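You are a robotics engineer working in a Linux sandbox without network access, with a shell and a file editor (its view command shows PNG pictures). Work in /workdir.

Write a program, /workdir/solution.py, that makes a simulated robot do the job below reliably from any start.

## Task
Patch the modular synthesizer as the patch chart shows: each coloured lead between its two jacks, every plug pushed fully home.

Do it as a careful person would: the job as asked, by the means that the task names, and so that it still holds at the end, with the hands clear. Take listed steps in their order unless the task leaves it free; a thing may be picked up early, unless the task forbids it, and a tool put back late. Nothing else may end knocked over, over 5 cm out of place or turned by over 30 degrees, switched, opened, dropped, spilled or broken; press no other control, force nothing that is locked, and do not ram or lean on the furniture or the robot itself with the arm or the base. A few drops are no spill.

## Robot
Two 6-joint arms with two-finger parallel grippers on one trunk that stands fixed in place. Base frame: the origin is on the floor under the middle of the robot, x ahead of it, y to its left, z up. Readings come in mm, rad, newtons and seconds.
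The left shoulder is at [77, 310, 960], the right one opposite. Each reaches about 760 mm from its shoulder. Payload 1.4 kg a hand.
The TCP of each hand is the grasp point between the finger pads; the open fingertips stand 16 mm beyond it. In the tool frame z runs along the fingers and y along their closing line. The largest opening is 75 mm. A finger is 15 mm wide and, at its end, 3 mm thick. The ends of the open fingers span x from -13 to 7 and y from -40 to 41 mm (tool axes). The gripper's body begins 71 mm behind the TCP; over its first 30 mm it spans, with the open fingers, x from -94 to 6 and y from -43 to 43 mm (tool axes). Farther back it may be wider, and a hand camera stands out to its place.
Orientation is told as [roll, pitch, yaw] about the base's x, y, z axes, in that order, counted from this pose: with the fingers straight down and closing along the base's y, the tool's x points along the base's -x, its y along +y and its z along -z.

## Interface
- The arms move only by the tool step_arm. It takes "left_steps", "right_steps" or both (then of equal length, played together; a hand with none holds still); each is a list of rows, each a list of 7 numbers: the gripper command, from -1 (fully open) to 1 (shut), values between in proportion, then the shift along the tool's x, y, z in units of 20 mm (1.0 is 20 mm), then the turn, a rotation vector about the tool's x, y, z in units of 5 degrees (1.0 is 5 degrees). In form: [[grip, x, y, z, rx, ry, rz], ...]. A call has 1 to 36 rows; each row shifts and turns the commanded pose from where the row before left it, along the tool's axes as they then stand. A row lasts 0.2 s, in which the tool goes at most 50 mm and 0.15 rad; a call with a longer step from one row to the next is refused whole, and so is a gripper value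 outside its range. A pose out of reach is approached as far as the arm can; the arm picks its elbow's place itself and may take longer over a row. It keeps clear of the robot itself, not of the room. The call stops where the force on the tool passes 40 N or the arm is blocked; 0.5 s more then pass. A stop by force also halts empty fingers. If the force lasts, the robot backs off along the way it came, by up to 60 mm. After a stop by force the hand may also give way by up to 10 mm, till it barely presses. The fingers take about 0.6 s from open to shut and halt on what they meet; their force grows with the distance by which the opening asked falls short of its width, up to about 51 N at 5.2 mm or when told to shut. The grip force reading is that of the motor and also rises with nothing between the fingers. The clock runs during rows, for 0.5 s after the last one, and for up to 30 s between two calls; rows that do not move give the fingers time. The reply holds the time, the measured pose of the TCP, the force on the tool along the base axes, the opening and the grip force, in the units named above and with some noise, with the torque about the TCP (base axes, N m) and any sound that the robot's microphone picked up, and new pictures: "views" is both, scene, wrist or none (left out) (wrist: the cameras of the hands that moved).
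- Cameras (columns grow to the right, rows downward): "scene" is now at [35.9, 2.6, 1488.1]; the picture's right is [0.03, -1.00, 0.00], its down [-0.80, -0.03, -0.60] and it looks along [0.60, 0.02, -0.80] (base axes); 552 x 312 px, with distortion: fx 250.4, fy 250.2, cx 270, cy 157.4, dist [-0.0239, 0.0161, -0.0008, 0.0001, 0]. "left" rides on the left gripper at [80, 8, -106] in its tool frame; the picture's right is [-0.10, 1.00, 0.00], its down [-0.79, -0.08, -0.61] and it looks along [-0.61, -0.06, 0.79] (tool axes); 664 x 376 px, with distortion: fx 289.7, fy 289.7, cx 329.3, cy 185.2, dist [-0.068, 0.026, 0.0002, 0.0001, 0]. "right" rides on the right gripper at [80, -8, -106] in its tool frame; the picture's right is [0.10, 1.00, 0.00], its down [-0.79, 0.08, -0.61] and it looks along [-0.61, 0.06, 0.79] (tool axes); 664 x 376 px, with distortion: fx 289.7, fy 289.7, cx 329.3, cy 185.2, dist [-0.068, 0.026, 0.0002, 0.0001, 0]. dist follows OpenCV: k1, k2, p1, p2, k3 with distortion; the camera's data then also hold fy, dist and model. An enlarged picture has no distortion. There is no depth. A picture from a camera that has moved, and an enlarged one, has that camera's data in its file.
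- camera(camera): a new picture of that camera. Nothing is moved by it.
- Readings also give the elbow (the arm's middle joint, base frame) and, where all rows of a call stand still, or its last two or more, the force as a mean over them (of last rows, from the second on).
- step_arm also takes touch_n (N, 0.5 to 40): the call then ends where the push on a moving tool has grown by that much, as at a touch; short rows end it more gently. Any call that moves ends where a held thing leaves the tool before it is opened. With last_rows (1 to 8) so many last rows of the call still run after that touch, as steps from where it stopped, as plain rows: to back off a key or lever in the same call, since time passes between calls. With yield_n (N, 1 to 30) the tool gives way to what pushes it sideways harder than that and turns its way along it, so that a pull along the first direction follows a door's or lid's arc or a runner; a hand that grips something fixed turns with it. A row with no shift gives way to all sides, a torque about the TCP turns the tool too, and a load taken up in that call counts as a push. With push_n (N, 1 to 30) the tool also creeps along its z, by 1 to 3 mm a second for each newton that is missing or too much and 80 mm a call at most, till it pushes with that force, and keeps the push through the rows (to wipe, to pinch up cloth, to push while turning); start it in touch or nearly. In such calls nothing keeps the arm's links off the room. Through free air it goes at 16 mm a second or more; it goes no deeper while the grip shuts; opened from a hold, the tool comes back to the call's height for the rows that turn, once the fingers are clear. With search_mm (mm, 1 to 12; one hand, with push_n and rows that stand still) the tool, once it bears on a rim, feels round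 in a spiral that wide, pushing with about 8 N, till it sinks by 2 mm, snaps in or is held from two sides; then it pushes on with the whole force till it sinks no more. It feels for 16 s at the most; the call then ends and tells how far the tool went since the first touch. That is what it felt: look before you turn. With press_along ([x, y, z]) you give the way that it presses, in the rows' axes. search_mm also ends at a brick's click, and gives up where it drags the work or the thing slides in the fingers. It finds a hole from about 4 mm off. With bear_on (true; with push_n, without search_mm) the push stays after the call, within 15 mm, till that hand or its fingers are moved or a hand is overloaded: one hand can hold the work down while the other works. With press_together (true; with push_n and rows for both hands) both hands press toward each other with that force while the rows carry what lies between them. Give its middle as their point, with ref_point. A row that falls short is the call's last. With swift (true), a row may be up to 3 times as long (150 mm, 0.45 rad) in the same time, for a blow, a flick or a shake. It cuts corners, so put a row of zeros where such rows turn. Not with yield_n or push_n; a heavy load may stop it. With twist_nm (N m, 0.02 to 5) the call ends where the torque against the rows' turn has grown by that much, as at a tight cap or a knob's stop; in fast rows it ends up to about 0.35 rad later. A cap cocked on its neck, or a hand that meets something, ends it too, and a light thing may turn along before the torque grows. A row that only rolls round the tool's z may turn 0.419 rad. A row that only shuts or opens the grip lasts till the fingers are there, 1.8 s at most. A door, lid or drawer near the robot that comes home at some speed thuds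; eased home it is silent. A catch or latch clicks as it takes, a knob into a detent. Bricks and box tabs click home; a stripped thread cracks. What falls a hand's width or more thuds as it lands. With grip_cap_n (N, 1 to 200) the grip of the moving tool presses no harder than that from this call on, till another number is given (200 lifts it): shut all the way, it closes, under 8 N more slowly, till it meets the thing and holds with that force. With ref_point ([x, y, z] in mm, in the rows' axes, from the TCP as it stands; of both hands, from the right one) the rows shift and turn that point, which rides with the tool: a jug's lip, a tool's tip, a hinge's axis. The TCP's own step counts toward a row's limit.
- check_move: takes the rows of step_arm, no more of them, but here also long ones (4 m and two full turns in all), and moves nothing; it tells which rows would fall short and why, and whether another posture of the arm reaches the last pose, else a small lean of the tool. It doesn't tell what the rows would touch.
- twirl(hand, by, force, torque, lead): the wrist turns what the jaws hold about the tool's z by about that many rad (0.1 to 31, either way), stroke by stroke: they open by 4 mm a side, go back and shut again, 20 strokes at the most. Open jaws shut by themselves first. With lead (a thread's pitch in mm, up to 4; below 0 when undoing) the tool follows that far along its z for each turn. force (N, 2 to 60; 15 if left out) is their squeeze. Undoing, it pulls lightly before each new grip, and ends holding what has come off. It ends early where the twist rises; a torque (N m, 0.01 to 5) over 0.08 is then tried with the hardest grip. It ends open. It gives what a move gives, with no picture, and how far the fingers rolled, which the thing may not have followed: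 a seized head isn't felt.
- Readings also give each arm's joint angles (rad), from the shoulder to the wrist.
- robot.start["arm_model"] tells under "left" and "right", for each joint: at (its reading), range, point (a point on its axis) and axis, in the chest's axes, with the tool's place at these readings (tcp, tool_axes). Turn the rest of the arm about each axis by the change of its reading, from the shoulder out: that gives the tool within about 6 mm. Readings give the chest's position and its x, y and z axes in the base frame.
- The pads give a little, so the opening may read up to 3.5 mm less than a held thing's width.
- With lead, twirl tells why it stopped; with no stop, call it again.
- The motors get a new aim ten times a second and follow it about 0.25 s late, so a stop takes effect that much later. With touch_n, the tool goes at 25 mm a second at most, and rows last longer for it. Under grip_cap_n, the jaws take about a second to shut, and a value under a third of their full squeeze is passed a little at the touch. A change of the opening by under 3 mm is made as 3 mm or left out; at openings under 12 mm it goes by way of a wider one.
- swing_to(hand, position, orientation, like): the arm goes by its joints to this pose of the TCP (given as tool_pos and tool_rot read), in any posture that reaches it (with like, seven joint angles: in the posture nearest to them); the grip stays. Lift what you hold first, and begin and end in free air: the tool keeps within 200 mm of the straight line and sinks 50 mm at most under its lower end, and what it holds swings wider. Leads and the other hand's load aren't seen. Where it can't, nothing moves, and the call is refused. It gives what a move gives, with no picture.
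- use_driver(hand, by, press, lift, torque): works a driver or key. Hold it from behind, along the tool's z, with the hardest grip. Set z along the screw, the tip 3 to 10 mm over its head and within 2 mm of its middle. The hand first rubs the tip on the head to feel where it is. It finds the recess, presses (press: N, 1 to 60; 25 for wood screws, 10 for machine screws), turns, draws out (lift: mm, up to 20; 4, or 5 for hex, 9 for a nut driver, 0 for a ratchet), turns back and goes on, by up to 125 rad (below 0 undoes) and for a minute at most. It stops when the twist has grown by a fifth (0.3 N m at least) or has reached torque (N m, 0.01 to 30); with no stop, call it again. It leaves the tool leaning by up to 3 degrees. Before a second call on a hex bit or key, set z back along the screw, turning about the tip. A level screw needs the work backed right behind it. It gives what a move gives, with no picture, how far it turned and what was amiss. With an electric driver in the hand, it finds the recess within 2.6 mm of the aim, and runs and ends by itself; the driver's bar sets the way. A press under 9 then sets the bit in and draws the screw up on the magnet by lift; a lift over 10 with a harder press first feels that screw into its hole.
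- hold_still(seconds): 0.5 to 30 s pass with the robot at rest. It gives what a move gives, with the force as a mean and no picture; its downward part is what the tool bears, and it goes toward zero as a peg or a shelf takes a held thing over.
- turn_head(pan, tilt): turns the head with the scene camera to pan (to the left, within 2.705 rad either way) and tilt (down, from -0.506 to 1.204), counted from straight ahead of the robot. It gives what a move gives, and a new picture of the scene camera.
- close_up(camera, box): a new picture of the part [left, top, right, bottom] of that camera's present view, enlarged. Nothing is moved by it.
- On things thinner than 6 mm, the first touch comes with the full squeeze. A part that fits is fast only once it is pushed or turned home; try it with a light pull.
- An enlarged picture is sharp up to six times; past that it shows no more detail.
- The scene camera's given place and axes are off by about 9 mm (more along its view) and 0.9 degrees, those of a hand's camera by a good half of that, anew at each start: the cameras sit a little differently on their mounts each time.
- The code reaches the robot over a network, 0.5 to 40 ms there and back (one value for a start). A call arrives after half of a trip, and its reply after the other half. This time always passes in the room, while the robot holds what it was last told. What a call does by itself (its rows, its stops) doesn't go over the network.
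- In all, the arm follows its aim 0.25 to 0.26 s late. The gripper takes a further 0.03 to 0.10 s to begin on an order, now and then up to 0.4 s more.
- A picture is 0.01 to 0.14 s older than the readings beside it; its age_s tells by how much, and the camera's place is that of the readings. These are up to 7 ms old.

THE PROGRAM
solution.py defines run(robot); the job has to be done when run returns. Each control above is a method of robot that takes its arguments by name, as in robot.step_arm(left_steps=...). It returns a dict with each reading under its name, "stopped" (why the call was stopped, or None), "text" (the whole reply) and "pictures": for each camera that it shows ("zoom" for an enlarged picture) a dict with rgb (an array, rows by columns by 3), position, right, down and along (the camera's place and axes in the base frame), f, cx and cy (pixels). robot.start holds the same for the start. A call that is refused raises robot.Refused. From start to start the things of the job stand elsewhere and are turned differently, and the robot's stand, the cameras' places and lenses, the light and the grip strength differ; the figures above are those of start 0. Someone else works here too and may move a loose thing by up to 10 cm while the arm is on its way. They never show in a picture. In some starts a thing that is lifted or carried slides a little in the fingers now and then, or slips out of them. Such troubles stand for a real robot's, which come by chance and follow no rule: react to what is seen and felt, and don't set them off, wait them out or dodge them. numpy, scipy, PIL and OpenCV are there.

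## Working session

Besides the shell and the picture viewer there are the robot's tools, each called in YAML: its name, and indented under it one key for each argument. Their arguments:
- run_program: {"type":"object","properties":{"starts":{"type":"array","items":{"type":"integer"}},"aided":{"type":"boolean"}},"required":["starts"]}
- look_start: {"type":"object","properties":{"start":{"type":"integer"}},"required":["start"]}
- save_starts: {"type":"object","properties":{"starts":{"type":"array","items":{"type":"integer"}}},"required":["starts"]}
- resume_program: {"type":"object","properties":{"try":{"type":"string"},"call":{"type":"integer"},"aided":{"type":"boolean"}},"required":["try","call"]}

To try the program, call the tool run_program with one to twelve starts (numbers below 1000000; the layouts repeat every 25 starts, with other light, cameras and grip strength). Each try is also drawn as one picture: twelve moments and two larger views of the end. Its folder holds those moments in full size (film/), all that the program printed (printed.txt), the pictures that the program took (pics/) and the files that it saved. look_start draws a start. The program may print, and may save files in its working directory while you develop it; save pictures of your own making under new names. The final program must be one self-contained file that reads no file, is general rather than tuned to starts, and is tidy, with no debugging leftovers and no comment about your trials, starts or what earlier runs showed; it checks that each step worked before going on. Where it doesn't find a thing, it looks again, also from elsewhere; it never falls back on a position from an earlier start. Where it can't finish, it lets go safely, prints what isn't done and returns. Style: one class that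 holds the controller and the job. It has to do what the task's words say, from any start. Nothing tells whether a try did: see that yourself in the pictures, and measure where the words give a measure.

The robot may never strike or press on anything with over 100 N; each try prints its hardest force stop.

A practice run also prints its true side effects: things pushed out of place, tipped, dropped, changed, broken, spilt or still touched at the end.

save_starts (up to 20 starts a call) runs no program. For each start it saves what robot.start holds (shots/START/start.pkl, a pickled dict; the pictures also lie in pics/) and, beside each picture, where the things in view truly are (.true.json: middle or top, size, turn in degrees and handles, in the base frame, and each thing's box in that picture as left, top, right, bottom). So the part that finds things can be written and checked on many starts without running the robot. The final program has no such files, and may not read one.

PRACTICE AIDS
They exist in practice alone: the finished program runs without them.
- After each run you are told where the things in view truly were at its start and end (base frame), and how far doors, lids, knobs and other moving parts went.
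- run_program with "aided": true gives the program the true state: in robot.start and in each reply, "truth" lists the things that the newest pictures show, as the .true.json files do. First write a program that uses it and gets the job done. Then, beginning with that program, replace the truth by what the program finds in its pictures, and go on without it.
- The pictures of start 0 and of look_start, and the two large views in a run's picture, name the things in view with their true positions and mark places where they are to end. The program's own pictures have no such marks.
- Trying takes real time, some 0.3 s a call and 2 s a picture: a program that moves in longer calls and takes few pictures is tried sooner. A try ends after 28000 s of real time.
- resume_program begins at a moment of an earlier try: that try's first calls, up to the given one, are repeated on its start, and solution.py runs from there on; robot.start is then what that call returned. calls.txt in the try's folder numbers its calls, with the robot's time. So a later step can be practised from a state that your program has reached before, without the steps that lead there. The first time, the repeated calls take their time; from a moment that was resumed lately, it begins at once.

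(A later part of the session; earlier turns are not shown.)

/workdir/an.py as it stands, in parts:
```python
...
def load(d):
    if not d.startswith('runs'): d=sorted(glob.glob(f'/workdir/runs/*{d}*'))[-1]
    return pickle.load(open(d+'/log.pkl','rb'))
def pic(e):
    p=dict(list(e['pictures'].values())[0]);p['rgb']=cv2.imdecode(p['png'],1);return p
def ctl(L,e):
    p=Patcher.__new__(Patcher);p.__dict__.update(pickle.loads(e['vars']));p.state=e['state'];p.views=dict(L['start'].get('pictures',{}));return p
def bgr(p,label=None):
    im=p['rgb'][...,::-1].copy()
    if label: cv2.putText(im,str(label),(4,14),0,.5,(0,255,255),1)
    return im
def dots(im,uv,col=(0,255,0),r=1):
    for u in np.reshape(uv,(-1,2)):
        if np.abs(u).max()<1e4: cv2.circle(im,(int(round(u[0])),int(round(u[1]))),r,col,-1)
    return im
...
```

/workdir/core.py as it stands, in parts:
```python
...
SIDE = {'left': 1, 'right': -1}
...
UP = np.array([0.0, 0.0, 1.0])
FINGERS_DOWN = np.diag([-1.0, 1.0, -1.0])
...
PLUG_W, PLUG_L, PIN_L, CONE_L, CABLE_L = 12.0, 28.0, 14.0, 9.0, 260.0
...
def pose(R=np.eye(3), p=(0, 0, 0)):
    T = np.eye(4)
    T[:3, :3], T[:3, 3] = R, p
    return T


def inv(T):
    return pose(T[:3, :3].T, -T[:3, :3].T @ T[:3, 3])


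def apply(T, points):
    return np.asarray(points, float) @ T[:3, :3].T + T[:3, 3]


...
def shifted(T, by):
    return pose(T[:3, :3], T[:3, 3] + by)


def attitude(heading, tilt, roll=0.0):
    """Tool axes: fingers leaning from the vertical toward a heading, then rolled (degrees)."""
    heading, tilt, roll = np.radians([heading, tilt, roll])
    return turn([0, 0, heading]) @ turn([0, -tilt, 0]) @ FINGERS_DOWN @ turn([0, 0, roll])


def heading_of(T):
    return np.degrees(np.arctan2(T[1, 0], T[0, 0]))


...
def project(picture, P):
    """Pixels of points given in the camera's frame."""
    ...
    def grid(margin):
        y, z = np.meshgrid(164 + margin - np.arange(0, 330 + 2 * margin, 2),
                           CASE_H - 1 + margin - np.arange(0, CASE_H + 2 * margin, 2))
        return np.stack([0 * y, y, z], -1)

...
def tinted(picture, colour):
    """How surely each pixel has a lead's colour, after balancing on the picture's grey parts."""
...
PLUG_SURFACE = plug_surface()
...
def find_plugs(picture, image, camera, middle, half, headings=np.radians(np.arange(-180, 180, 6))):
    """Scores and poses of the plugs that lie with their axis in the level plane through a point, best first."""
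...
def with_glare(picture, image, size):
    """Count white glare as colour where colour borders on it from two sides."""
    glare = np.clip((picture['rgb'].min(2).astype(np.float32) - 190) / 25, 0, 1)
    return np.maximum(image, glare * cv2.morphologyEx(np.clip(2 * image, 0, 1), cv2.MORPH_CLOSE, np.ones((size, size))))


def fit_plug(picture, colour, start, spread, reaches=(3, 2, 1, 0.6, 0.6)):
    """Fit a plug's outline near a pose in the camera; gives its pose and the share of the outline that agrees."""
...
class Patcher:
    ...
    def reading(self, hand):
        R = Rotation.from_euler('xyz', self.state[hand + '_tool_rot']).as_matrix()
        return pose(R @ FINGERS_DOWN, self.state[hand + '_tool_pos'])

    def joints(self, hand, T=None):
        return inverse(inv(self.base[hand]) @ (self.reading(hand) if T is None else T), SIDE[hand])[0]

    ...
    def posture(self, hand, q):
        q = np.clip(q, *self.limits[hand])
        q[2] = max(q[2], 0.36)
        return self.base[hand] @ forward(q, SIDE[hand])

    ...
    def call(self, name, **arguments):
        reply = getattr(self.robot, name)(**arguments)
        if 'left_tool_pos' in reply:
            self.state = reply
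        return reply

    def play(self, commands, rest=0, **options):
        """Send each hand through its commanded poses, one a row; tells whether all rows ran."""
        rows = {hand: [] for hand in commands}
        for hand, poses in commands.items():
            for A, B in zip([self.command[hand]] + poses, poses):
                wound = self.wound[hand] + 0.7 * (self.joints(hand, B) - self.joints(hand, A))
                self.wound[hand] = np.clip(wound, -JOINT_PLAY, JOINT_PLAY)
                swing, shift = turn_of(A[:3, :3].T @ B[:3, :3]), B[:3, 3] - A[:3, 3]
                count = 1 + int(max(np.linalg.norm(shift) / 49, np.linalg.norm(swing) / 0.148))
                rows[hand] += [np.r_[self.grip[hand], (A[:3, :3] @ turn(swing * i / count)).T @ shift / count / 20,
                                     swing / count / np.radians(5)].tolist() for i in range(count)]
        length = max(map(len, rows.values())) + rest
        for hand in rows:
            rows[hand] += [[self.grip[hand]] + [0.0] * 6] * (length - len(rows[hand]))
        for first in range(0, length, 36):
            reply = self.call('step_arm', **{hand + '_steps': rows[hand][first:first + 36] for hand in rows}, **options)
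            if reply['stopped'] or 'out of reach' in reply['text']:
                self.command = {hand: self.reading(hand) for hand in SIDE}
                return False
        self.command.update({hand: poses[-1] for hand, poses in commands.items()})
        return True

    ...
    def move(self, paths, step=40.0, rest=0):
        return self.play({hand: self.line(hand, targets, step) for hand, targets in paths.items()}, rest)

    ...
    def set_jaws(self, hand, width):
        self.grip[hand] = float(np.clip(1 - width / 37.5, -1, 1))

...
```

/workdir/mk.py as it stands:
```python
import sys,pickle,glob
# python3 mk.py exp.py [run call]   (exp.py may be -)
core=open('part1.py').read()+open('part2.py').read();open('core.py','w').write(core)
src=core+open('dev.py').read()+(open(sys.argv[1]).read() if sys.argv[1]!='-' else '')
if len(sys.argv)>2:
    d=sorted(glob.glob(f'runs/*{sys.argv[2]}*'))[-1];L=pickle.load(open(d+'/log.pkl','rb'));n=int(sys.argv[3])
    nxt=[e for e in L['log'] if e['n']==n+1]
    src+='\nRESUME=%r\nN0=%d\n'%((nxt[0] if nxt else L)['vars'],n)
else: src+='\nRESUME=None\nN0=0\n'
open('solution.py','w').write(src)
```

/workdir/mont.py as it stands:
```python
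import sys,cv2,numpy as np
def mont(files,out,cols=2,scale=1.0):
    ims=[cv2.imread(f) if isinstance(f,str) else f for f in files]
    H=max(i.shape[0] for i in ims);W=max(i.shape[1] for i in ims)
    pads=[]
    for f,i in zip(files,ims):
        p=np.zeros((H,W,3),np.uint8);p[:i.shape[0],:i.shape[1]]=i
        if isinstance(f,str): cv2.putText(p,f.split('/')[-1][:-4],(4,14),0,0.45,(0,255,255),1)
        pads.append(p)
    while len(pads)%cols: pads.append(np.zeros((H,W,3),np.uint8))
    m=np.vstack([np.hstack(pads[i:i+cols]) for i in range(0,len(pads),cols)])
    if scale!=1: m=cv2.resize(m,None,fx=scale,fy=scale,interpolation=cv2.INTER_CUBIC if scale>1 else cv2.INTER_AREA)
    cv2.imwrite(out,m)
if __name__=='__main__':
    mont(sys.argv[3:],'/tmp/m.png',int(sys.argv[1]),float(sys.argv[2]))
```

```bash
cd /workdir && python3 /tmp/f.py 018; python3 /tmp/s.py 018
```

```text
0 99 d0 3.45 [(np.float64(2.0), 3, 0.5), (np.float64(2.02), 4, 0.7), (np.float64(2.04), 3, 0.7), (np.float64(2.07), 4, -0.5), (np.float64(2.07), 4, 0.5)]
1 99 d0 6.48 [(np.float64(2.85), 8, 1), (np.float64(2.9), 8, -1), (np.float64(2.95), 6, 0.7), (np.float64(2.98), 8, 0.7), (np.float64(3.01), 6, 1)]
2 99 d0 5.99 [(np.float64(4.1), 4, -1), (np.float64(4.12), 5, -1), (np.float64(4.17), 5, -0.5), (np.float64(4.19), 4, 1), (np.float64(4.21), 4, -0.5)]
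3 99 d0 7.91 [(np.float64(5.53), 6, -0.5), (np.float64(5.58), 5, -0.5), (np.float64(5.59), 5, -1), (np.float64(5.64), 4, -1), (np.float64(5.64), 5, 0.7)]
4 99 d0 4.78 [(np.float64(3.28), 4, -0.5), (np.float64(3.33), 3, -0.5), (np.float64(3.34), 5, -0.5), (np.float64(3.36), 3, 0.5), (np.float64(3.36), 3, 0.7)]
5 99 d0 3.28 [(np.float64(2.58), 2, 1), (np.float64(2.58), 3, -1), (np.float64(2.59), 2, -1), (np.float64(2.61), 2, 0.7), (np.float64(2.61), 3, 1)]
runs/018_start0
61 15 gap 30.0 [12.  9. 13. 31. 28. 17. 17. 17. 17.] dt 3.7 None True
     l W [33.8 -5.9 -3.5  1.1  1.8  0.8] dq [-0.08 -0.02 -0.11 -0.31  0.14 -0.02] after [-12.1  82.9  31.4] [1.0, -0.8, 0.8] cond 6.0
     r W [ -5.7  -0.2 -25.4   0.3  -0.3  -0.2] dq [0.02 0.16 0.11 0.27 0.12 0.01] after [25.8 24.5 74.9] [6.2, 1.5, -0.6] cond 8.1
107 15 gap 31.0 [10.  7. 13. 36. 31. 23. 23. 23. 23.] dt 3.6 None False
     l W [38.2 -6.4 -5.2  1.2  2.4  0.8] dq [-0.08 -0.02 -0.12 -0.32  0.12 -0.02] after [-17.  117.   31.6] [-5.4, 2.2, 2.1] cond 6.1
     r W [ -5.8  -0.3 -25.4   0.3  -0.3  -0.2] dq [0.02 0.16 0.12 0.29 0.1  0.01] after [26.8 58.4 74.6] [-0.6, -0.5, 0.0] cond 8.6
109 17 gap 30.0 [12.  8. 14. 36. 33. 40. 46. 46. 46.] dt 2.7 stopped in row 11 (right hand) True
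     l W [34.3 -3.2 -2.6  0.6  1.2  0.4] dq [-0.08 -0.04 -0.12 -0.39  0.15 -0.01] after [-12.6 117.3  32.3] [-2.5, 0.8, 0.0] cond 6.0
     r W [ -6.6  -0.3 -29.4   0.3  -0.3  -0.2] dq [0.02 0.19 0.14 0.34 0.12 0.02] after [30.8 58.  73.8] [1.7, -1.2, 0.6] cond 8.6
runs/018_start10
59 15 gap 27.0 [10.  7.  7. 26. 15.  5.  5.  5.  5.] dt 3.7 None False
     l W [ -5.5   0.1 -25.5  -0.3  -0.3   0.2] dq [0.02 0.16 0.12 0.34 0.1  0.03] after [ 26.3 -24.   74.2] [-6.3, 2.9, 1.1] cond 7.5
     r W [32.3  5.  -3.3 -0.8  1.3 -0.6] dq [-0.09 -0.02 -0.09 -0.27  0.14 -0.01] after [-14.8 -84.7  29.7] [-5.4, -1.5, 4.7] cond 6.2
61 17 gap 23.0 [10.  7.  6. 24. 13. 19. 25. 25. 25.] dt 4.1 None True
     l W [ -6.2   0.1 -29.6  -0.3  -0.3   0.2] dq [0.02 0.18 0.14 0.4  0.11 0.03] after [ 23.  -26.5  74. ] [-5.0, 2.0, -1.6] cond 7.4
     r W [29.8  1.8 -1.2 -0.3  0.5 -0.2] dq [-0.09 -0.03 -0.09 -0.32  0.17 -0.  ] after [-13.3 -84.9  30.2] [-2.1, 0.6, -0.6] cond 6.1
120 17 gap 32.0 [13.  8.  7. 10. 22.  7.  8.  8.  8.] dt 4.0 None False
     l W [ -6.1  -0.2 -29.7  -0.2  -0.3   0.2] dq [0.01 0.17 0.13 0.33 0.18 0.03] after [27.  74.4 73.4] [-2.7, 1.2, 2.6] cond 7.2
     r W [35.1  8.4 -2.2 -1.4  1.4 -1.1] dq [-0.14 -0.02 -0.09 -0.26  0.22 -0.02] after [-14.8  14.7  30.6] [-1.2, 2.2, 3.4] cond 6.7
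122 19 gap 25.0 [14.  7.  6.  7. 24. 14. 15. 25. 25.] dt 3.7 stopped in row 16 (left hand): True
     l W [ -6.5  -0.2 -31.7  -0.2  -0.3   0.2] dq [0.01 0.18 0.14 0.36 0.19 0.04] after [-59.4 102.7   7.1] [1.6, 0.0, -0.5] cond 7.2
     r W [32.5  2.3 -0.6 -0.4  0.4 -0.3] dq [-0.14 -0.03 -0.08 -0.31  0.26 -0.  ] after [-13.2  13.8  30.7] [0.4, 5.0, -0.7] cond 6.8
runs/018_start21
73 15 gap 29.0 [ 7. 11. 22. 38. 50. 56. 56. 56. 56.] dt 3.8 None True
     l W [ -6.8   1.4 -25.3  -0.6  -0.5   0.3] dq [0.03 0.19 0.13 0.38 0.04 0.02] after [ 25.9 -25.1  73.2] [6.2, -3.8, 0.4] cond 11.2
     r W [34.8  2.1 -4.9 -0.3  1.7 -0.2] dq [-0.03 -0.03 -0.14 -0.37  0.05 -0.  ] after [-13.2 -82.7  28. ] [-3.5, -0.5, 2.1] cond 7.5
103 15 gap 29.0 [ 8.  7.  9. 36. 25. 26. 26. 26. 26.] dt 3.6 None False
     l W [ -5.7   0.2 -25.4  -0.4  -0.3   0.2] dq [0.02 0.17 0.12 0.35 0.08 0.02] after [25.2 73.8 73. ] [-5.3, 2.7, 0.6] cond 8.1
     r W [35.6  5.6 -4.6 -0.9  1.9 -0.7] dq [-0.07 -0.02 -0.12 -0.33  0.11 -0.01] after [-12.7  15.9  30.4] [-3.1, 0.7, 2.1] cond 6.3
105 17 gap 24.0 [ 9.  6. 10. 35. 26. 44. 50. 50. 50.] dt 4.2 None True
     l W [ -6.4   0.2 -29.4  -0.4  -0.3   0.2] dq [0.02 0.19 0.14 0.41 0.09 0.03] after [25.7 73.2 73.3] [-1.1, 1.4, -1.5] cond 8.0
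     r W [30.3  2.1 -1.4 -0.3  0.6 -0.2] dq [-0.07 -0.04 -0.12 -0.4   0.14 -0.  ] after [-11.4  15.9  30.7] [-2.2, -0.6, 2.3] cond 6.2
runs/018_start6
66 15 gap 38.0 [25. 24. 26. 42. 43. 38. 38. 38. 38.] dt 2.1 stopped in row 8 (left hand):  False
     l W [35.7 -2.2 -5.8  0.2  1.2 -0. ] dq [-0.06 -0.02 -0.12 -0.31  0.09 -0.01] after [-21.4  84.7  28.9] [-2.0, -1.5, 0.2] cond 8.1
     r W [ -6.1  -0.7 -25.3   0.4  -0.4  -0.2] dq [0.02 0.18 0.13 0.35 0.07 0.02] after [26.2 26.6 74.3] [-2.4, -2.1, 1.3] cond 9.5
77 16 gap 32.0 [23. 19. 18. 32. 30. 37. 37. 37. 37.] dt 3.8 None False
     l W [30.5 -1.4 -3.5  0.2  0.7 -0. ] dq [-0.05 -0.02 -0.11 -0.31  0.09 -0.01] after [-14.   84.5  31. ] [-8.0, 1.3, 3.4] cond 7.9
     r W [ -6.1  -0.7 -25.3   0.5  -0.4  -0.2] dq [0.02 0.18 0.12 0.35 0.07 0.02] after [19.3 23.6 72.9] [-0.2, -1.0, 1.8] cond 9.5
79 17 gap 26.0 [23. 23. 23. 39. 40. 51. 62. 62. 62.] dt 2.3 stopped in row 9 (right hand): True
     l W [28.9 -0.6 -1.2  0.1  0.3  0. ] dq [-0.05 -0.04 -0.12 -0.37  0.11 -0.  ] after [-12.3  84.5  31.6] [-0.5, -2.4, -2.2] cond 7.8
     r W [ -6.9  -0.7 -29.3   0.5  -0.4  -0.2] dq [0.03 0.2  0.14 0.4  0.08 0.02] after [22.2 27.2 74.4] [-5.9, -4.5, 1.1] cond 9.5
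112 18 gap 37.0 [24. 21. 19. 36. 37. 46. 80. 80. 80.] dt 2.3 stopped in row 9 (right hand): False
     l W [41.8 -1.3 -7.3  0.1  1.2 -0.2] dq [-0.05 -0.03 -0.15 -0.38  0.08 -0.01] after [-20.6 117.6  28.5] [-2.6, -0.1, -3.2] cond 8.9
     r W [ -7.4  -1.2 -29.3   0.6  -0.4  -0.3] dq [0.03 0.21 0.15 0.43 0.06 0.02] after [10.9 60.  72.1] [-7.0, -6.7, 5.1] cond 10.8
```

```bash
cd /workdir && cat > /tmp/a.py <<'E'
exec(open('/workdir/an.py').read())
L=load('018_start6')
ims=[]
for n,prev in ((24,22),(30,28)):
    e=[e for e in L['log'] if e['n']==n][0];p=ctl(L,e);P=pic(e)
    guess=max(p.loose['yellow'],key=lambda T:T[1,3])
    camera, middle = p.camera('left'), apply(guess, [-PLUG_L / 2, 0, 0])
    image = with_glare(P, tinted(P, 'yellow'), int(16 * P['f'] / apply(inv(camera), middle)[2]))
    headings = np.radians(heading_of(guess) + np.arange(-24, 25, 6))
    f=find_plugs(P, image, camera, middle, (22, 22), headings)
    print([(round(s,2),(T-guess)[:3,3]) for s,T in f])
    im=bgr(P,n)
    for s,T in f[:1]:
        U,ag=fit_plug(P,'yellow',inv(camera)@T,(0.15, 0.08, 0.1, 5, 4, 5));print(ag)
        dots(im,project(P,apply(U,PLUG_SURFACE[::4])))
    ims+=[im,cv2.cvtColor((image*255).astype(np.uint8),cv2.COLOR_GRAY2BGR)]
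mont(ims,'/tmp/m.png',2,1)
E
python3 /tmp/a.py
```

```text
[]
[(0.72, array([-4.08, -1.46,  0.  ]))]
0.6888888888888889
```

View /tmp/m.png

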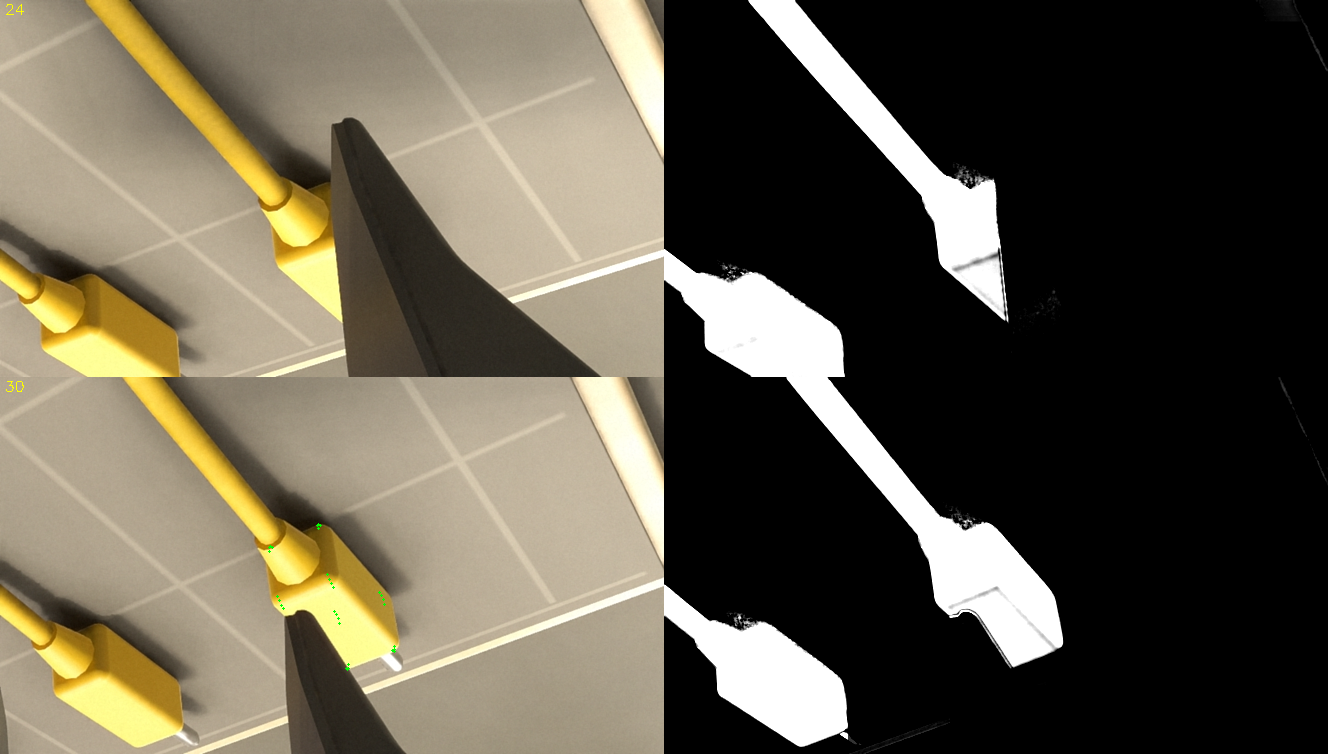

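```bash
cd /workdir && for s in 10 21 0; do echo == $s; grep -n -A22 START_PLUG runs/018_start$s/printed.txt | cut -c1-200 | grep -v -e 'synth by' | awk '/SEAT/{skip=1} /START_PLUG/{skip=0} !skip' ; done; sed -n '/\[10[4-9]/p;/\[11[0-6]/p' runs/018_start10/printed.txt | cut -c1-200
```

```text
== 10
38:[38 t50] START_PLUG green right 7
40-[41 t53]   held foot [14.7  0.6  3.3] rot [-0.  -3.2  0.6] | in synth [-40.9 -80.1  32.6] hd1 pitch-3.3 TRUE [-41. -81.  32.] hd0 tilt94 err [0.1 0.9 0.6]
41-[42 t54]    ease r tip[-40.8 -83.3  26.8] lag[ 0.9  2.6 -0.4] w11.0 miss[-0.7  0.5  0.7]
42-[43 t55]    ease r tip[-38.3 -83.8  27.5] lag[ 0.1  1.7 -0.4] w11.0 miss[0.8 1.1 0. ]
44-[45 t55]   held foot [14.   0.7  3.6] rot [ 0.  -2.8  1.1] | in synth [-35.9 -82.4  30.1] hd1 pitch0.6 TRUE [-35. -83.  30.] hd0 tilt91 err [-0.9  0.6  0.1]
45-[46 t56]    ease r tip[-31.6 -85.   26.7] lag[-0.8  0.9 -1.3] w11.0 miss[-0.4  1.1  0.6]
46-[47 t56]    ease r tip[-29.3 -84.1  27.6] lag[-0.3  1.1 -0.9] w11.0 miss[ 0.1  0.2 -0.3]
47-[48 t57]    ease r tip[-27.2 -82.5  27.1] lag[-0.7  2.2 -1. ] w11.0 miss[ 0.8 -1.4  0.2]
48-[50 t60]  -> 8.117086378029096
49-[51 t61]    jaws 24 r tip[-21.6 -81.9  26. ] lag[ 0.4 -1.1 -0.8] w24.0
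75:[71 t88] START_PLUG green right 4
77-[74 t92]   held foot [16.4  0.7  1.4] rot [-0.4  5.1  0.5] | in synth [-40.1  16.2  35.4] hd-0 pitch5.1 TRUE [-42.  16.  35.] hd0 tilt86 err [1.9 0.2 0.4]
78-[75 t93]    ease r tip[-43.5  15.3  24.3] lag[-1.6 -2.8 -5.3] w11.0 miss[2.2 1.  2.8]
79-[76 t94]    ease r tip[-35.2  17.   30.1] lag[-4.4 -1.9 -3.7] w11.0 miss[-1.8 -0.6 -2.8]
81-[78 t94]   held foot [15.6  0.7  1.6] rot [-0.4  5.5  0.9] | in synth [-33.9  18.8  32.2] hd1 pitch0.5 TRUE [-34.  19.  32.] hd0 tilt91 err [ 0.1 -0.2  0.2]
82-[79 t95]    ease r tip[-31.   14.3  25.6] lag[-1.7  1.2  0.3] w11.0 miss[0.2 0.3 2.4]
83-[80 t96]    ease r tip[-30.5  14.6  29.4] lag[-1.4  0.  -3.8] w11.0 miss[-0.4  0.  -1.4]
84-[81 t96]    ease r tip[-27.2  14.5  29. ] lag[-1.2 -0.9  1.1] w11.0 miss[-0.8  0.2 -0.9]
85-[82 t97]    ease r tip[-27.8  16.5  27.3] lag[0.8 0.4 1.5] w11.0 miss[-0.2 -1.8  0.8]
86-[83 t98]    ease r tip[-27.1  14.4  27.5] lag[-0.2  1.3 -3.9] w11.0 miss[-0.8  0.2  0.6]
87-[84 t99]    ease r tip[-27.2  11.9  27.1] lag[-1.  -0.8 -1.2] w11.0 miss[1.8 2.7 1. ]
89-[88 t102]   held foot [15.2  0.8  1.9] rot [-0.3  5.7  1. ] | in synth [-41.    9.2  26.2] hd-0 pitch1.1 TRUE [-42.   9.  26.] hd-1 tilt90 err [1.  0.2 0.2]
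90-[89 t103]    ease r tip[-39.4  18.4  31.4] lag[-2.3 -3.1 -3. ] w11.0 miss[-1.  -1.4 -1.8]
91-[90 t104]    ease r tip[-35.4  16.8  29.6] lag[-2.2  0.3  2.4] w11.0 miss[-1.   0.2  0. ]
93-[92 t104]   held foot [14.8  0.8  2. ] rot [-0.2  6.   1.2] | in synth [-34.8  18.5  33. ] hd0 pitch0.9 TRUE [-34.  17.  32.] hd-1 tilt91 err [-0.8  1.5  1. ]
94-[93 t105]    ease r tip[-29.5  13.8  28.3] lag[-2.6 -0.5  1.9] w11.0 miss[-0.7  1.   0.1]
95-[94 t105]    ease r tip[-27.4  12.9  27.2] lag[-1.9 -2.1  1. ] w11.0 miss[0.1 1.8 1.2]
96-[95 t106]    ease r tip[-27.5  17.2  28.4] lag[-0.9 -1.1  0.5] w11.0 miss[ 0.1 -2.4  0. ]
97-[96 t107]    ease r tip[-25.3  15.8  28.3] lag[-0.8 -0.2 -3.8] w11.0 miss[-2.  -1.1  0.2]
== 21
38:[38 t48] START_PLUG green right 7
40-[41 t51]   held foot [14.6 -1.   3.5] rot [-0.4 -2.1 -0.1] | in synth [-42.3 -84.5  34.7] hd0 pitch-1.9 TRUE [-43. -85.  33.] hd0 tilt93 err [0.7 0.5 1.7]
41-[42 t52]    ease r tip[-41.9 -81.7  25.3] lag[-1.4  0.1  0.4] w11.2 miss[0.4 0.8 1.4]
42-[43 t53]    ease r tip[-36.8 -81.4  26.9] lag[-0.9 -0.2  0.6] w11.2 miss[-0.6  0.5 -0.2]
44-[45 t53]   held foot [14.2 -1.   3.6] rot [-0.3 -2.   0. ] | in synth [-33.5 -81.   30.6] hd0 pitch-0.1 TRUE [-34. -81.  30.] hd0 tilt91 err [0.5 0.  0.6]
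45-[46 t54]    ease r tip[-32.2 -83.3  26.1] lag[-0.2 -0.6  0.4] w11.2 miss[-0.6  0.3  0.1]
46-[47 t54]    ease r tip[-29.1 -81.6  26.8] lag[-1.8 -0.   0.1] w11.2 miss[-0.8 -1.2 -0.5]
47-[48 t55]    ease r tip[-29.2 -83.5  26.3] lag[1.3 0.9 1.3] w11.2 miss[-0.7  0.6  0. ]
48-[49 t56]    ease r tip[-29.8 -83.7  25.9] lag[-1.2 -0.6  0.5] w11.2 miss[2.5 0.7 0.4]
50-[53 t59]   held foot [13.6 -0.9  3.7] rot [-0.3 -0.8  0.3] | in synth [-40.4 -85.7  28.5] hd-0 pitch1.6 TRUE [-41. -86.  28.] hd-1 tilt90 err [0.6 0.3 0.5]
51-[54 t60]    ease r tip[-41.3 -82.1  27. ] lag[-0.6 -1.9 -1.8] w11.2 miss[0.6 0.9 0.6]
52-[55 t61]    ease r tip[-35.  -81.3  28. ] lag[-1.5 -0.8  0.4] w11.2 miss[-1.5  0.2 -0.3]
54-[57 t61]   held foot [13.7 -1.   3.8] rot [-0.  -1.5  0.2] | in synth [-33.  -81.1  32. ] hd0 pitch-1.0 TRUE [-33. -81.  31.] hd0 tilt92 err [ 0.  -0.1  1. ]
55-[58 t62]    ease r tip[-33.1 -83.9  25.9] lag[ 0.2 -1.   0.5] w10.9 miss[1.5 1.2 1.9]
56-[59 t63]    ease r tip[-32.9 -81.3  27.4] lag[-1.6 -1.7 -2.1] w10.9 miss[ 1.3 -1.5  0.4]
57-[60 t64]    ease r tip[-30.3 -83.2  28.9] lag[-2.1 -0.6 -1.8] w10.9 miss[-1.2  0.4 -1. ]
58-[61 t64]    ease r tip[-29.2 -83.2  27.9] lag[-0.8 -0.6  1. ] w10.9 miss[ 0.5  0.5 -0. ]
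59-[62 t65]    ease r tip[-26.9 -82.6  26.6] lag[-1.1 -0.3 -0.1] w10.9 miss[ 0.8 -0.1  1.2]
60-[64 t68]  -> 7.816291450429937
--
84:[83 t94] START_PLUG green right 4
86-[86 t97]   held foot [18.  -1.   1.1] rot [ 0.2  5.4 -0.1] | in synth [-38.   13.5  34. ] hd-1 pitch5.2 TRUE [-39.  13.  34.] hd-1 tilt85 err [ 1.   0.5 -0. ]
87-[87 t98]    ease r tip[-44.   17.5  27.6] lag[-0.3 -2.4 -2.2] w11.2 miss[ 0.4 -0.4 -0.8]
88-[88 t99]    ease r tip[-40.1  16.   25.8] lag[-1.9 -0.3  1. ] w11.2 miss[0.6 0.9 1. ]
90-[90 t99]   held foot [17.5 -1.   1.2] rot [ 0.2  5.8 -0. ] | in synth [-35.7  16.4  28.9] hd0 pitch0.1 TRUE [-37.  16.  28.] hd0 tilt90 err [1.3 0.4 0.9]
91-[91 t100]    ease r tip[-34.5  15.8  25.8] lag[-1.6 -0.8  0.4] w11.2 miss[0.6 0.3 1. ]
92-[92 t101]    ease r tip[-30.6  16.5  27.3] lag[-1.1 -0.6  0.9] w11.2 miss[-0.4 -0.4 -0.5]
93-[93 t102]    ease r tip[-28.   16.2  27. ] lag[-2.3 -1.7  0.4] w11.2 miss[-0.3  0.  -0.2]
94-[95 t105]  -> 9.186937059384153
95-[96 t106]    jaws 24 r tip[-24.   17.8  26.3] lag[ 0.9 -0.8 -0.2] w24.1
== 0
39:[39 t49] START_PLUG yellow left 2
41-[42 t52]   held foot [16.9  0.1  2.9] rot [ 0.6 -2.5  0. ] | in synth [-40.3  81.6  31.9] hd0 pitch-2.7 TRUE [-41.  81.  31.] hd1 tilt94 err [0.7 0.6 0.9]
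42-[43 t52]    ease l tip[-43.9  82.4  28. ] lag[-1.7 -2.5  0.1] w11.1 miss[ 0.3 -0.7 -0. ]
43-[44 t53]    ease l tip[-38.   81.5  29.5] lag[-2.  -1.4  1.1] w11.1 miss[-1.5  0.1 -1.5]
45-[46 t53]   held foot [17.   0.   2.9] rot [ 0.5 -2.6 -0.1] | in synth [-32.9  80.5  31.6] hd-0 pitch-0.8 TRUE [-33.  80.  31.] hd0 tilt92 err [0.1 0.5 0.6]
46-[47 t54]    ease l tip[-36.1  84.4  27.4] lag[-1.6 -1.8  1.1] w11.1 miss[ 1.5 -0.9  0.5]
47-[48 t55]    ease l tip[-32.4  84.4  26.8] lag[-2.2 -1.  -0. ] w11.1 miss[ 0.6 -0.9  1.2]
48-[49 t56]    ease l tip[-30.9  83.3  28. ] lag[-2.4  0.7 -2.6] w11.1 miss[-0.9  0.1 -0. ]
49-[50 t57]    ease l tip[-29.8  84.3  28.3] lag[-2.5 -1.   0.2] w11.1 miss[ 0.7 -0.9 -0.3]
50-[52 t60]  -> 8.64209808000922
51-[53 t61]    jaws 24 l tip[-24.8  80.8  27.4] lag[ 0.4 -0.  -0.1] w24.1
74:[71 t83] START_PLUG yellow left 1
76-[74 t86]   held foot [17.7  0.  -1.5] rot [ 0.4  8.9 -0. ] | in synth [-37.6 117.8  30.3] hd0 pitch8.4 TRUE [-38. 118.  30.] hd1 tilt82 err [ 0.4 -0.2  0.3]
77-[75 t88]    ease l tip[-42.3 114.2  31.6] lag[ 1.8  1.7 -1.4] w11.1 miss[-1.8  1.1 -2.5]
78-[76 t88]    ease l tip[-40.7 115.6  28. ] lag[-1.   0.8  1.3] w11.1 miss[ 0.7 -0.1  1. ]
80-[78 t88]   held foot [17.9  0.1 -1.6] rot [0.7 9.1 0. ] | in synth [-35.2 115.1  28.5] hd-0 pitch-0.1 TRUE [-36. 115.  28.] hd0 tilt91 err [0.8 0.1 0.5]
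81-[79 t90]    ease l tip[-34.3 116.7  28.2] lag[-0.4  1.4  0.1] w11.1 miss[-0.6 -0.6  1.2]
82-[80 t90]    ease l tip[-34.2 116.5  27.9] lag[-0.2  0.4 -0.1] w11.1 miss[ 2.  -0.5  1.4]
83-[81 t91]    ease l tip[-30.7 114.7  30.4] lag[-0.9 -0.3 -1.2] w11.1 miss[-1.4  1.2 -1. ]
84-[82 t92]    ease l tip[-34.5 116.1  27.6] lag[-0.4 -1.9 -1.2] w11.1 miss[ 2.4 -0.1  1.8]
85-[83 t93]    ease l tip[-29.1 116.7  29.5] lag[-0.6 -0.2 -0.7] w11.1 miss[-0.5 -0.6 -0.2]
87-[87 t96]   held foot [17.7  0.  -1.6] rot [ 0.5  9.2 -0. ] | in synth [-37.1 118.7  29.7] hd0 pitch0.7 TRUE [-37. 119.  29.] hd0 tilt90 err [-0.1 -0.3  0.7]
88-[88 t97]    ease l tip[-43.1 113.6  31.1] lag[ 0.5  0.9 -1.6] w11.1 miss[-0.8  0.7  0.5]
89-[89 t98]    ease l tip[-39.7 114.7  32. ] lag[-0.1 -1.3  1.7] w11.1 miss[-0.2 -0.3 -0.3]
91-[91 t98]   held foot [17.7  0.  -1.5] rot [ 0.5  9.2 -0. ] | in synth [-35.1 114.   32.8] hd0 pitch-0.2 TRUE [-34. 114.  32.] hd0 tilt91 err [-1.1  0.   0.8]
92-[92 t99]    ease l tip[-33.1 117.2  29.3] lag[-0.3  0.6  1. ] w11.1 miss[-1.  -0.9  1.5]
93-[93 t100]    ease l tip[-34.7 116.4  30.1] lag[ 0.9  1.4 -3.3] w11.1 miss[ 0.6 -0.3  0.7]
94-[94 t100]    ease l tip[-31.4 116.8  30.6] lag[ 0.8 -0.5  1. ] w11.1 miss[ 0.  -0.5  0.1]
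95-[95 t101]    ease l tip[-31.1 115.5  30. ] lag[ 2.3 -0.7  0.5] w11.1 miss[-0.2  0.7  0.9]
96-[96 t102]    ease l tip[-30.9 117.2  31.2] lag[ 1.6  0.1 -2. ] w11.1 miss[-0.4 -1.  -0.4]
[104 t113]   synth by right (array([ 1.3, -0.3,  0.3]), array([ 0. , -0.1, -0.2]))
[105 t113]   held foot [14.7  0.7  2. ] rot [-0.1  6.1  1.2] | in synth [-34.4  17.   29.2] hd-0 pitch-0.1 TRUE [-35.  16.  28.] hd-1 tilt91 err [0.6 1.  1.2]
[106 t114]    ease r tip[-30.   16.4  24.6] lag[-0.8 -1.2  0.5] w11.0 miss[-1.  -0.5  0.5]
[107 t114]    ease r tip[-28.8  15.   24.7] lag[-0.6  0.5  0.6] w11.0 miss[0.5 0.8 0.4]
[108 t115]    ease r tip[-26.7  17.5  25.8] lag[ 0.2 -0.2  0.5] w11.0 miss[-1.5 -1.7 -0.8]
[109 t116]    ease r tip[-28.8  14.8  23.5] lag[ 0.6 -0.5 -3.4] w11.0 miss[0.5 1.  1.5]
[110 t117]    ease r tip[-26.5  16.7  27.3] lag[-0.4  0.7  1.1] w11.0 miss[ 0.9 -0.9 -2.3]
[112 t120]  -> 9.017528018229168
[113 t121]    jaws 24 r tip[-21.1  17.7  26.8] lag[ 0.9 -1.1 -0.2] w24.0
[114 t122] SEAT right 4 9.017528018229168
[116 t125]   synth by right (array([ 1.2, -0.1,  1.7]), array([ 0. ,  0.1, -0.2]))
```

```bash
cd /workdir && cat > /tmp/b.py <<'E'
exec(open('/workdir/an.py').read())
import matplotlib;matplotlib.use('Agg');import matplotlib.pyplot as plt
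sets=[('018_start10','right',73,110),('018_start0','left',73,96),('018_start21','right',39,62)]
fig,ax=plt.subplots(6,3,figsize=(20,14))
for c,(d,h,n0,n1) in enumerate(sets):
    L=load(d);log=L['log'];Q=[];C=[];N=[]
    for i,e in enumerate(log[:-1]):
        if n0<=e['n']<=n1 and e['name']=='step_arm':
            b=ctl(L,e);cm=pickle.loads(log[i+1]['vars'])['command'][h]
            Q.append(b.joints(h));C.append(b.joints(h,cm));N.append(e['n'])
    Q,C=np.array(Q)*1e3,np.array(C)*1e3
    for j in range(6):
        m=np.median(Q[:,j]);ax[j,c].plot(N,Q[:,j]-m,'o-');ax[j,c].plot(N,C[:,j]-m,'x--');ax[j,c].set_ylim(-45,45);ax[j,c].grid()
plt.tight_layout();plt.savefig('/tmp/m.png',dpi=80)
E
python3 /tmp/b.py
```

```text
Traceback (most recent call last):
  File "/tmp/b.py", line 2, in <module>
    import matplotlib;matplotlib.use('Agg');import matplotlib.pyplot as plt
    ^^^^^^^^^^^^^^^^^
ModuleNotFoundError: No module named 'matplotlib'
```

View /tmp/m.png

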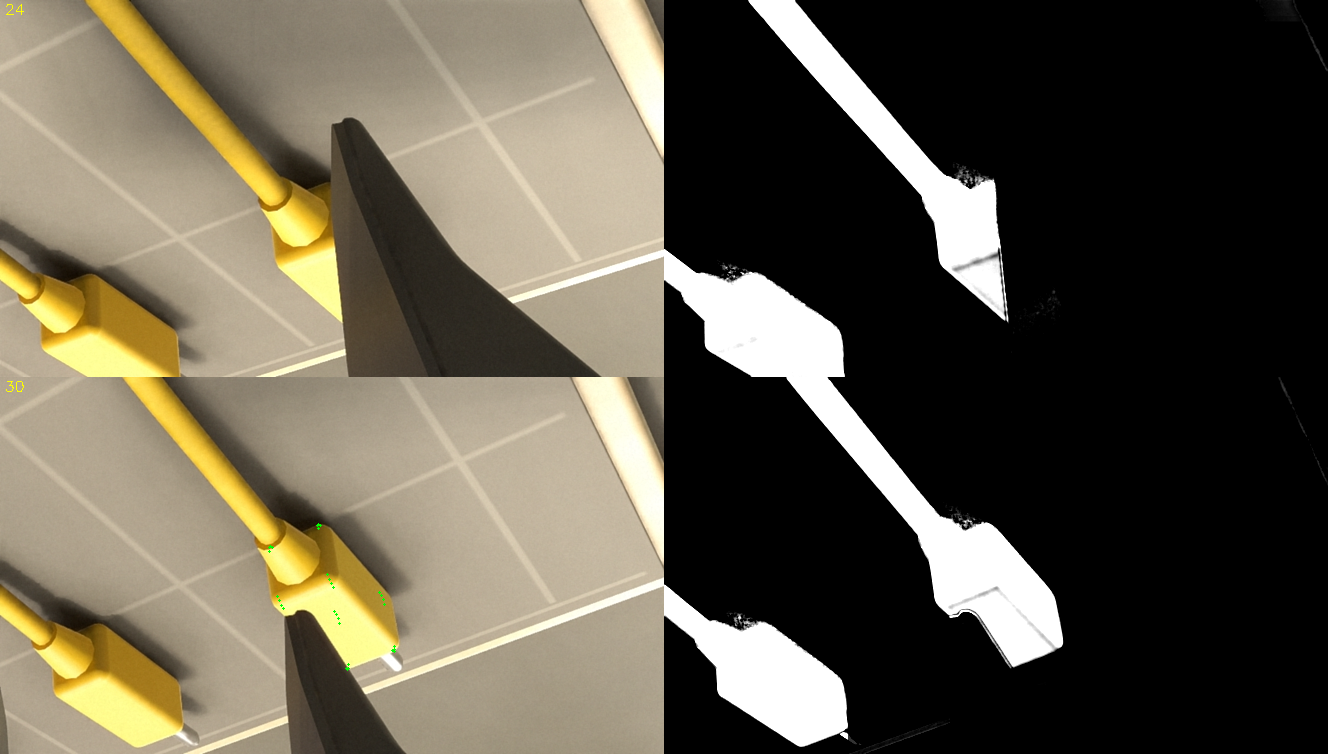

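```bash
cd /workdir && cat > /tmp/b.py <<'E'
exec(open('/workdir/an.py').read())
sets=[('018_start10','right',73,110),('018_start0','left',73,96)]
np.set_printoptions(precision=1,formatter={'float':lambda x:'%6.1f'%x})
for c,(d,h,n0,n1) in enumerate(sets):
    L=load(d);log=L['log'];q0=c0=None
    for i,e in enumerate(log[:-1]):
        if n0<=e['n']<=n1 and e['name']=='step_arm':
            b=ctl(L,e);cm=pickle.loads(log[i+1]['vars'])['command'][h]
            q,c=b.joints(h)*1e3,b.joints(h,cm)*1e3
            if q0 is not None: print('%3d %2d'%(e['n'],len(e['kw'][h+'_steps'])),'dc',c-c0,'dq',q-q0,'lag',c-q, (np.delete(e['state'][h+'_joint angles'],2)*1e3-q))
            q0,c0=q,c
E
python3 /tmp/b.py
```

```text
 76  1 dc [ -15.2    5.4  -20.6   -6.5    5.0   -5.2] dq [  -7.3   -4.3   -8.5  -13.6   10.7   -7.1] lag [  -4.8   -2.9   -7.1   -6.3    0.0   -1.1] [   0.1    0.8   -1.2    1.0    1.5    0.4]
 79  1 dc [ -10.6   23.5  -12.1   15.3   -2.2   -0.1] dq [ -10.0   18.0  -14.4    5.2    1.5    3.1] lag [  -5.5    2.6   -4.8    3.8   -3.8   -4.3] [  -1.0   -0.2    3.3   -3.3   -0.1   -0.7]
 80  1 dc [  -0.6  -22.4    7.7   -2.0   -6.6   -3.2] dq [  -1.8   -6.7   -6.0   11.6   -3.7   -1.7] lag [  -4.3  -13.1    8.9   -9.9   -6.7   -5.8] [   0.9   -0.6    2.3   -1.9   -0.4   -1.0]
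 81  1 dc [  -3.9   16.5   -2.8  -19.9   -0.5   -6.7] dq [  -6.3    1.7    1.4  -13.4   -2.8   -4.7] lag [  -1.9    1.7    4.8  -16.4   -4.4   -7.7] [   0.2   -0.3    0.9    0.5   -0.5    0.7]
 82  1 dc [   8.0    7.4   -5.7    9.1    7.5   -1.9] dq [   4.4   10.2  -11.7    6.2    1.7   -3.5] lag [   1.7   -1.1   10.8  -13.6    1.4   -6.2] [  -0.3   -0.4    1.6   -1.8   -1.2    0.2]
 83  1 dc [  -6.6  -22.7   19.5   -9.8    1.3    5.1] dq [  -3.0   -7.0   14.3  -13.5    1.9   -1.9] lag [  -1.9  -16.8   16.0   -9.9    0.8    0.8] [   0.7   -0.4   -0.7    0.7    0.9    1.1]
 84  1 dc [  -4.9   16.9  -23.8   23.7   -9.3   -5.0] dq [  -5.7    1.3   -5.5   15.1   -7.1   -2.0] lag [  -1.0   -1.1   -2.3   -1.4   -1.4   -2.2] [   1.4    0.3    1.8   -2.4    0.9    1.1]
 85  9 dc [  14.4  -14.8   26.2   -4.5    5.8   14.8] dq [   7.0  -14.4   31.3   -2.5    0.2   13.0] lag [   6.4   -1.6   -7.3   -3.3    4.2   -0.4] [   1.4    0.7    1.5   -0.9    0.8    0.1]
 86  2 dc [  14.8  -14.3   25.2   -3.7    5.8   15.3] dq [  21.0   -8.8   20.3   -1.2   12.0   15.6] lag [   0.2   -7.1   -2.4   -5.8   -1.9   -0.7] [  -0.6   -0.5    2.2   -1.7    0.7    0.5]
 89  1 dc [   6.2    6.4  -31.9    3.8    9.6    2.6] dq [   6.3    0.2  -25.4    0.1    7.5    0.3] lag [   0.0   -0.9   -8.9   -2.1    0.1    1.6] [   0.1    0.3   -0.4    0.2   -1.8    0.3]
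 90  1 dc [ -15.5   20.4   -9.1    2.9   -8.8   -9.4] dq [ -11.4    8.3   -8.2   -0.9   -8.2   -7.0] lag [  -4.1   11.1   -9.8    1.7   -0.5   -0.7] [   0.5   -1.1    2.8   -2.8   -0.6    0.3]
 93  1 dc [  -8.4   10.1  -10.7   -4.0   13.3   -6.4] dq [ -10.9    9.4   -8.6   -3.2    6.7   -7.9] lag [  -1.6   11.9  -11.9    0.9    6.1    0.8] [  -0.6    0.6   -0.6    0.3   -0.3    1.2]
 94  1 dc [  -2.6    5.8  -11.2    6.3   -5.0   -3.7] dq [  -3.8    6.4   -7.1    2.7    1.3   -1.2] lag [  -0.3   11.3  -16.0    4.6   -0.2   -1.7] [   0.2   -0.9    2.5   -2.3   -1.6   -1.6]
 95  1 dc [   4.2   -1.9   -4.1    0.8   -5.4   -2.5] dq [   4.7    5.3  -14.9    6.4   -3.0   -4.1] lag [  -0.8    4.1   -5.2   -1.0   -2.6   -0.1] [   0.5   -1.1    2.4   -1.7    0.4   -0.5]
 96  1 dc [  -6.4  -19.3   20.8  -17.5    0.4    5.3] dq [  -4.9   -1.6    5.7  -10.1    1.2    1.4] lag [  -2.3  -13.5    9.9   -8.4   -3.3    3.8] [   0.4    0.5    1.7   -0.6   -0.8    0.1]
 97  1 dc [  -3.4    2.5  -12.6   18.1   -3.3   -8.4] dq [  -3.7   -2.4   -1.0    4.5   -7.9   -3.2] lag [  -2.0   -8.6   -1.7    5.2    1.2   -1.4] [   0.1   -0.1    2.7   -3.1    0.1   -0.6]
 98  9 dc [  14.4  -14.9   26.1   -4.1    5.9   14.8] dq [   7.0  -18.7   32.5   -7.6   -1.2    7.3] lag [   5.4   -4.8   -8.1    8.7    8.4    6.1] [   0.0   -0.4    1.2   -0.5   -0.7   -1.0]
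 99  2 dc [  14.8  -14.4   25.1   -3.3    6.0   15.3] dq [  17.4  -12.8   22.0   -0.4   10.8   13.5] lag [   2.8   -6.3   -5.0    5.8    3.5    7.8] [  -0.4   -0.6    0.2   -0.1    0.4   -0.5]
102  1 dc [   7.6   34.7  -25.1   -8.6   10.3    3.6] dq [   3.8   21.6  -21.6   -4.1    6.7    1.7] lag [   6.6    6.8   -8.4    1.3    7.1    9.8] [  -0.1    0.9   -0.1   -0.0   -1.2   -0.2]
103  1 dc [ -11.6    4.1   -6.0   11.0   -3.7   -9.8] dq [  -2.4    3.5   -5.6    5.4    5.0   -0.4] lag [  -2.6    7.4   -8.8    6.8   -1.5    0.4] [  -1.7   -0.6    1.5    0.6   -2.2    0.2]
106  1 dc [ -11.3    7.9  -10.5  -13.2  -12.2  -13.4] dq [ -13.6    9.7  -11.0  -10.2  -13.4  -18.9] lag [  -0.3    5.6   -8.3    3.7   -0.3    5.9] [  -0.1   -0.3    0.4    1.7    0.2    1.1]
107  1 dc [  -2.8    3.3   -8.6   17.6    8.5    0.8] dq [  -1.9    4.3   -9.6   13.0    6.2    3.9] lag [  -1.2    4.7   -7.3    8.3    2.0    2.8] [   0.8   -0.5    1.0   -2.3    0.0   -0.8]
108  1 dc [  -0.9   -3.1    3.3  -17.3   -9.5   -4.2] dq [  -1.1    3.4  -10.0   -0.7   -2.7   -0.8] lag [  -1.0   -1.9    6.0   -8.3   -4.8   -0.6] [  -0.1   -1.0    1.0   -0.6    0.7   -0.0]
109  1 dc [   0.7  -14.4   18.7   -4.6   -0.9   -2.8] dq [  -0.9   -3.5   15.3   -7.4   -2.4   -2.0] lag [   0.6  -12.7    9.3   -5.6   -3.2   -1.4] [   0.8    1.6    0.7   -0.2   -0.8   -0.0]
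110  1 dc [  -4.2   13.7  -23.2   14.1   -0.4   -5.8] dq [  -1.3    1.3  -20.4   18.5   -0.6   -1.3] lag [  -2.2   -0.4    6.5   -9.9   -2.9   -5.9] [   0.1    0.3    2.1   -2.7   -0.2    0.3]
 76  1 dc [ -14.0   28.0  -16.6   -3.9   -8.8   -9.2] dq [  -4.3   14.1   -4.9   -6.2   -0.8  -11.1] lag [   0.2    7.1   -3.6   -4.7    0.5    1.4] [   1.3   -0.2    0.9   -1.0    1.8    1.6]
 79  1 dc [ -13.1    4.8  -12.2   -3.0  -10.6   -5.9] dq [ -14.3    9.3  -12.0   -8.2   -8.2   -6.4] lag [   1.4    2.5   -3.8    0.4   -1.8    1.8] [  -0.4    1.5    0.8    0.1    0.0   -0.0]
 80  1 dc [  -3.5    1.6  -10.2   19.4   -5.0   -3.8] dq [  -2.8    3.2  -11.4   17.5   -6.9   -0.6] lag [   0.7    0.8   -2.6    2.3    0.1   -1.3] [   0.4   -0.7    3.2   -3.4    0.9    0.6]
 81  1 dc [  -0.7   -5.5    3.8  -22.1    6.3   -3.1] dq [   0.1   -1.1   -3.1  -11.3    2.4   -3.6] lag [  -0.1   -3.6    4.4   -8.4    4.0   -0.8] [   0.4    0.4    3.3   -4.1    0.5    0.3]
 82  1 dc [  -0.8   -1.9   11.6    4.1   -1.5    1.7] dq [   3.0   -0.9   16.3  -11.1    1.2    1.4] lag [  -3.8   -4.6   -0.4    6.8    1.3   -0.6] [  -0.6    0.2    1.0    0.1   -0.7    0.8]
 83  1 dc [  -8.2   11.4  -31.8   23.8   -7.5   -6.1] dq [ -11.0    8.4  -31.9   31.1   -5.7   -2.2] lag [  -1.0   -1.6   -0.3   -0.5   -0.6   -4.5] [  -0.6   -0.2    2.8   -3.0   -0.0   -1.0]
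 84  9 dc [  13.4  -17.5   28.9   -6.7    7.4   11.9] dq [   5.2  -14.6   15.2    0.3    1.5    5.2] lag [   7.2   -4.5   13.4   -7.4    5.3    2.2] [   0.2    1.4    1.7   -3.3    0.4   -0.2]
 85  2 dc [  13.9  -17.3   28.2   -5.9    7.6   12.5] dq [  15.0  -18.5   33.4   -4.0    4.3    8.5] lag [   6.0   -3.3    8.1   -9.4    8.6    6.2] [   0.2    1.9    1.3   -1.3    1.2    1.3]
 88  1 dc [  13.1   -4.3    6.6  -21.2   15.6    5.9] dq [  12.4   -0.6    4.0  -16.4   13.2    7.0] lag [   6.7   -7.1   10.7  -14.3   11.0    5.1] [   0.8    0.5    2.3   -2.9   -0.0   -0.7]
 89  1 dc [ -14.4   16.2  -21.3   17.7   -7.0  -11.4] dq [  -5.1    5.4  -14.9   12.1    4.5   -1.5] lag [  -2.6    3.6    4.3   -8.6   -0.5   -4.8] [  -0.1    1.1    3.1   -4.0   -0.5   -0.2]
 92  1 dc [ -14.5   17.1  -13.3  -15.7  -11.2  -12.3] dq [ -16.0   19.6  -17.6   -4.7   -6.4  -13.6] lag [  -1.0    1.2    8.6  -19.6   -5.3   -3.5] [   0.9    0.4    1.7   -1.3   -0.1   -0.6]
 93  1 dc [   5.1  -23.2   14.2   -0.1   -3.8    4.3] dq [   0.5   -8.4   13.2  -13.0   -8.0   -2.4] lag [   3.5  -13.5    9.5   -6.7   -1.1    3.3] [   0.4    1.9    0.5   -2.3    1.0   -0.1]
 94  1 dc [  -7.2   23.4  -28.9   26.2    5.4   -1.5] dq [  -5.4    8.4  -23.0   23.1    0.2    0.2] lag [   1.7    1.4    3.7   -3.6    4.2    1.5] [  -0.2    0.5    1.5   -0.4   -0.2   -0.3]
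 95  1 dc [   5.7   -3.3   13.5  -20.0    3.7   -2.2] dq [   3.7    2.1    6.6  -17.4    3.8    1.5] lag [   3.8   -4.0   10.6   -6.2    4.1   -2.3] [   0.1   -0.6    1.9   -1.0   -1.0    0.1]
 96  1 dc [  -6.0  -10.3   -8.3   21.4   -7.6   -2.6] dq [  -4.5   -4.8   -1.9   10.0   -2.6   -2.4] lag [   2.3   -9.6    4.2    5.3   -1.0   -2.5] [   0.7   -0.9    3.7   -4.0   -0.4    0.5]
```

```bash
cd /workdir && cat > e2.py <<'E'
def job(p):
    rng=np.random.default_rng(1)
    T={h:pose(attitude(0,30),(380,130*s,840)) for h,s in SIDE.items()}
    p.set_jaws('left',0);p.set_jaws('right',0)
    p.move({h:[T[h]] for h in SIDE},rest=2)
    for h in SIDE:
        C=p.command[h];t=p.state['time']
        r=p.call('swing_to',hand=h,position=(C[:3,3]+[0,0,3]).tolist(),orientation=Rotation.from_matrix(C[:3,:3]@FINGERS_DOWN).as_euler('xyz').tolist(),like=list(p.state[h+'_joint angles']))
        p.command[h]=shifted(C,3*UP)
        print(r['text'][:300],p.state['time']-t,p.reading(h)[:3,3]-p.command[h][:3,3])
    steps=[12,3,3,-4,-4,-4,-4,-3,-3,-3,12,3,3,-18,-2,16,2,-8,8]
    for j in (1,4,0,3):
        for s in steps:
            q0={h:p.joints(h) for h in SIDE};P={h:p.reading(h) for h in SIDE}
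            d=np.zeros(6);d[j]=s/1000
            p.play({h:[p.posture(h,p.joints(h,p.command[h])+d)] for h in SIDE})
            print(j,'%4d'%s,*[((p.joints(h)-q0[h])*1e3).round(1).tolist()+['|']+(p.reading(h)-P[h])[:3,3].round(1).tolist() for h in SIDE])
E
python3 mk.py e2.py
```

```text
(no output)
```

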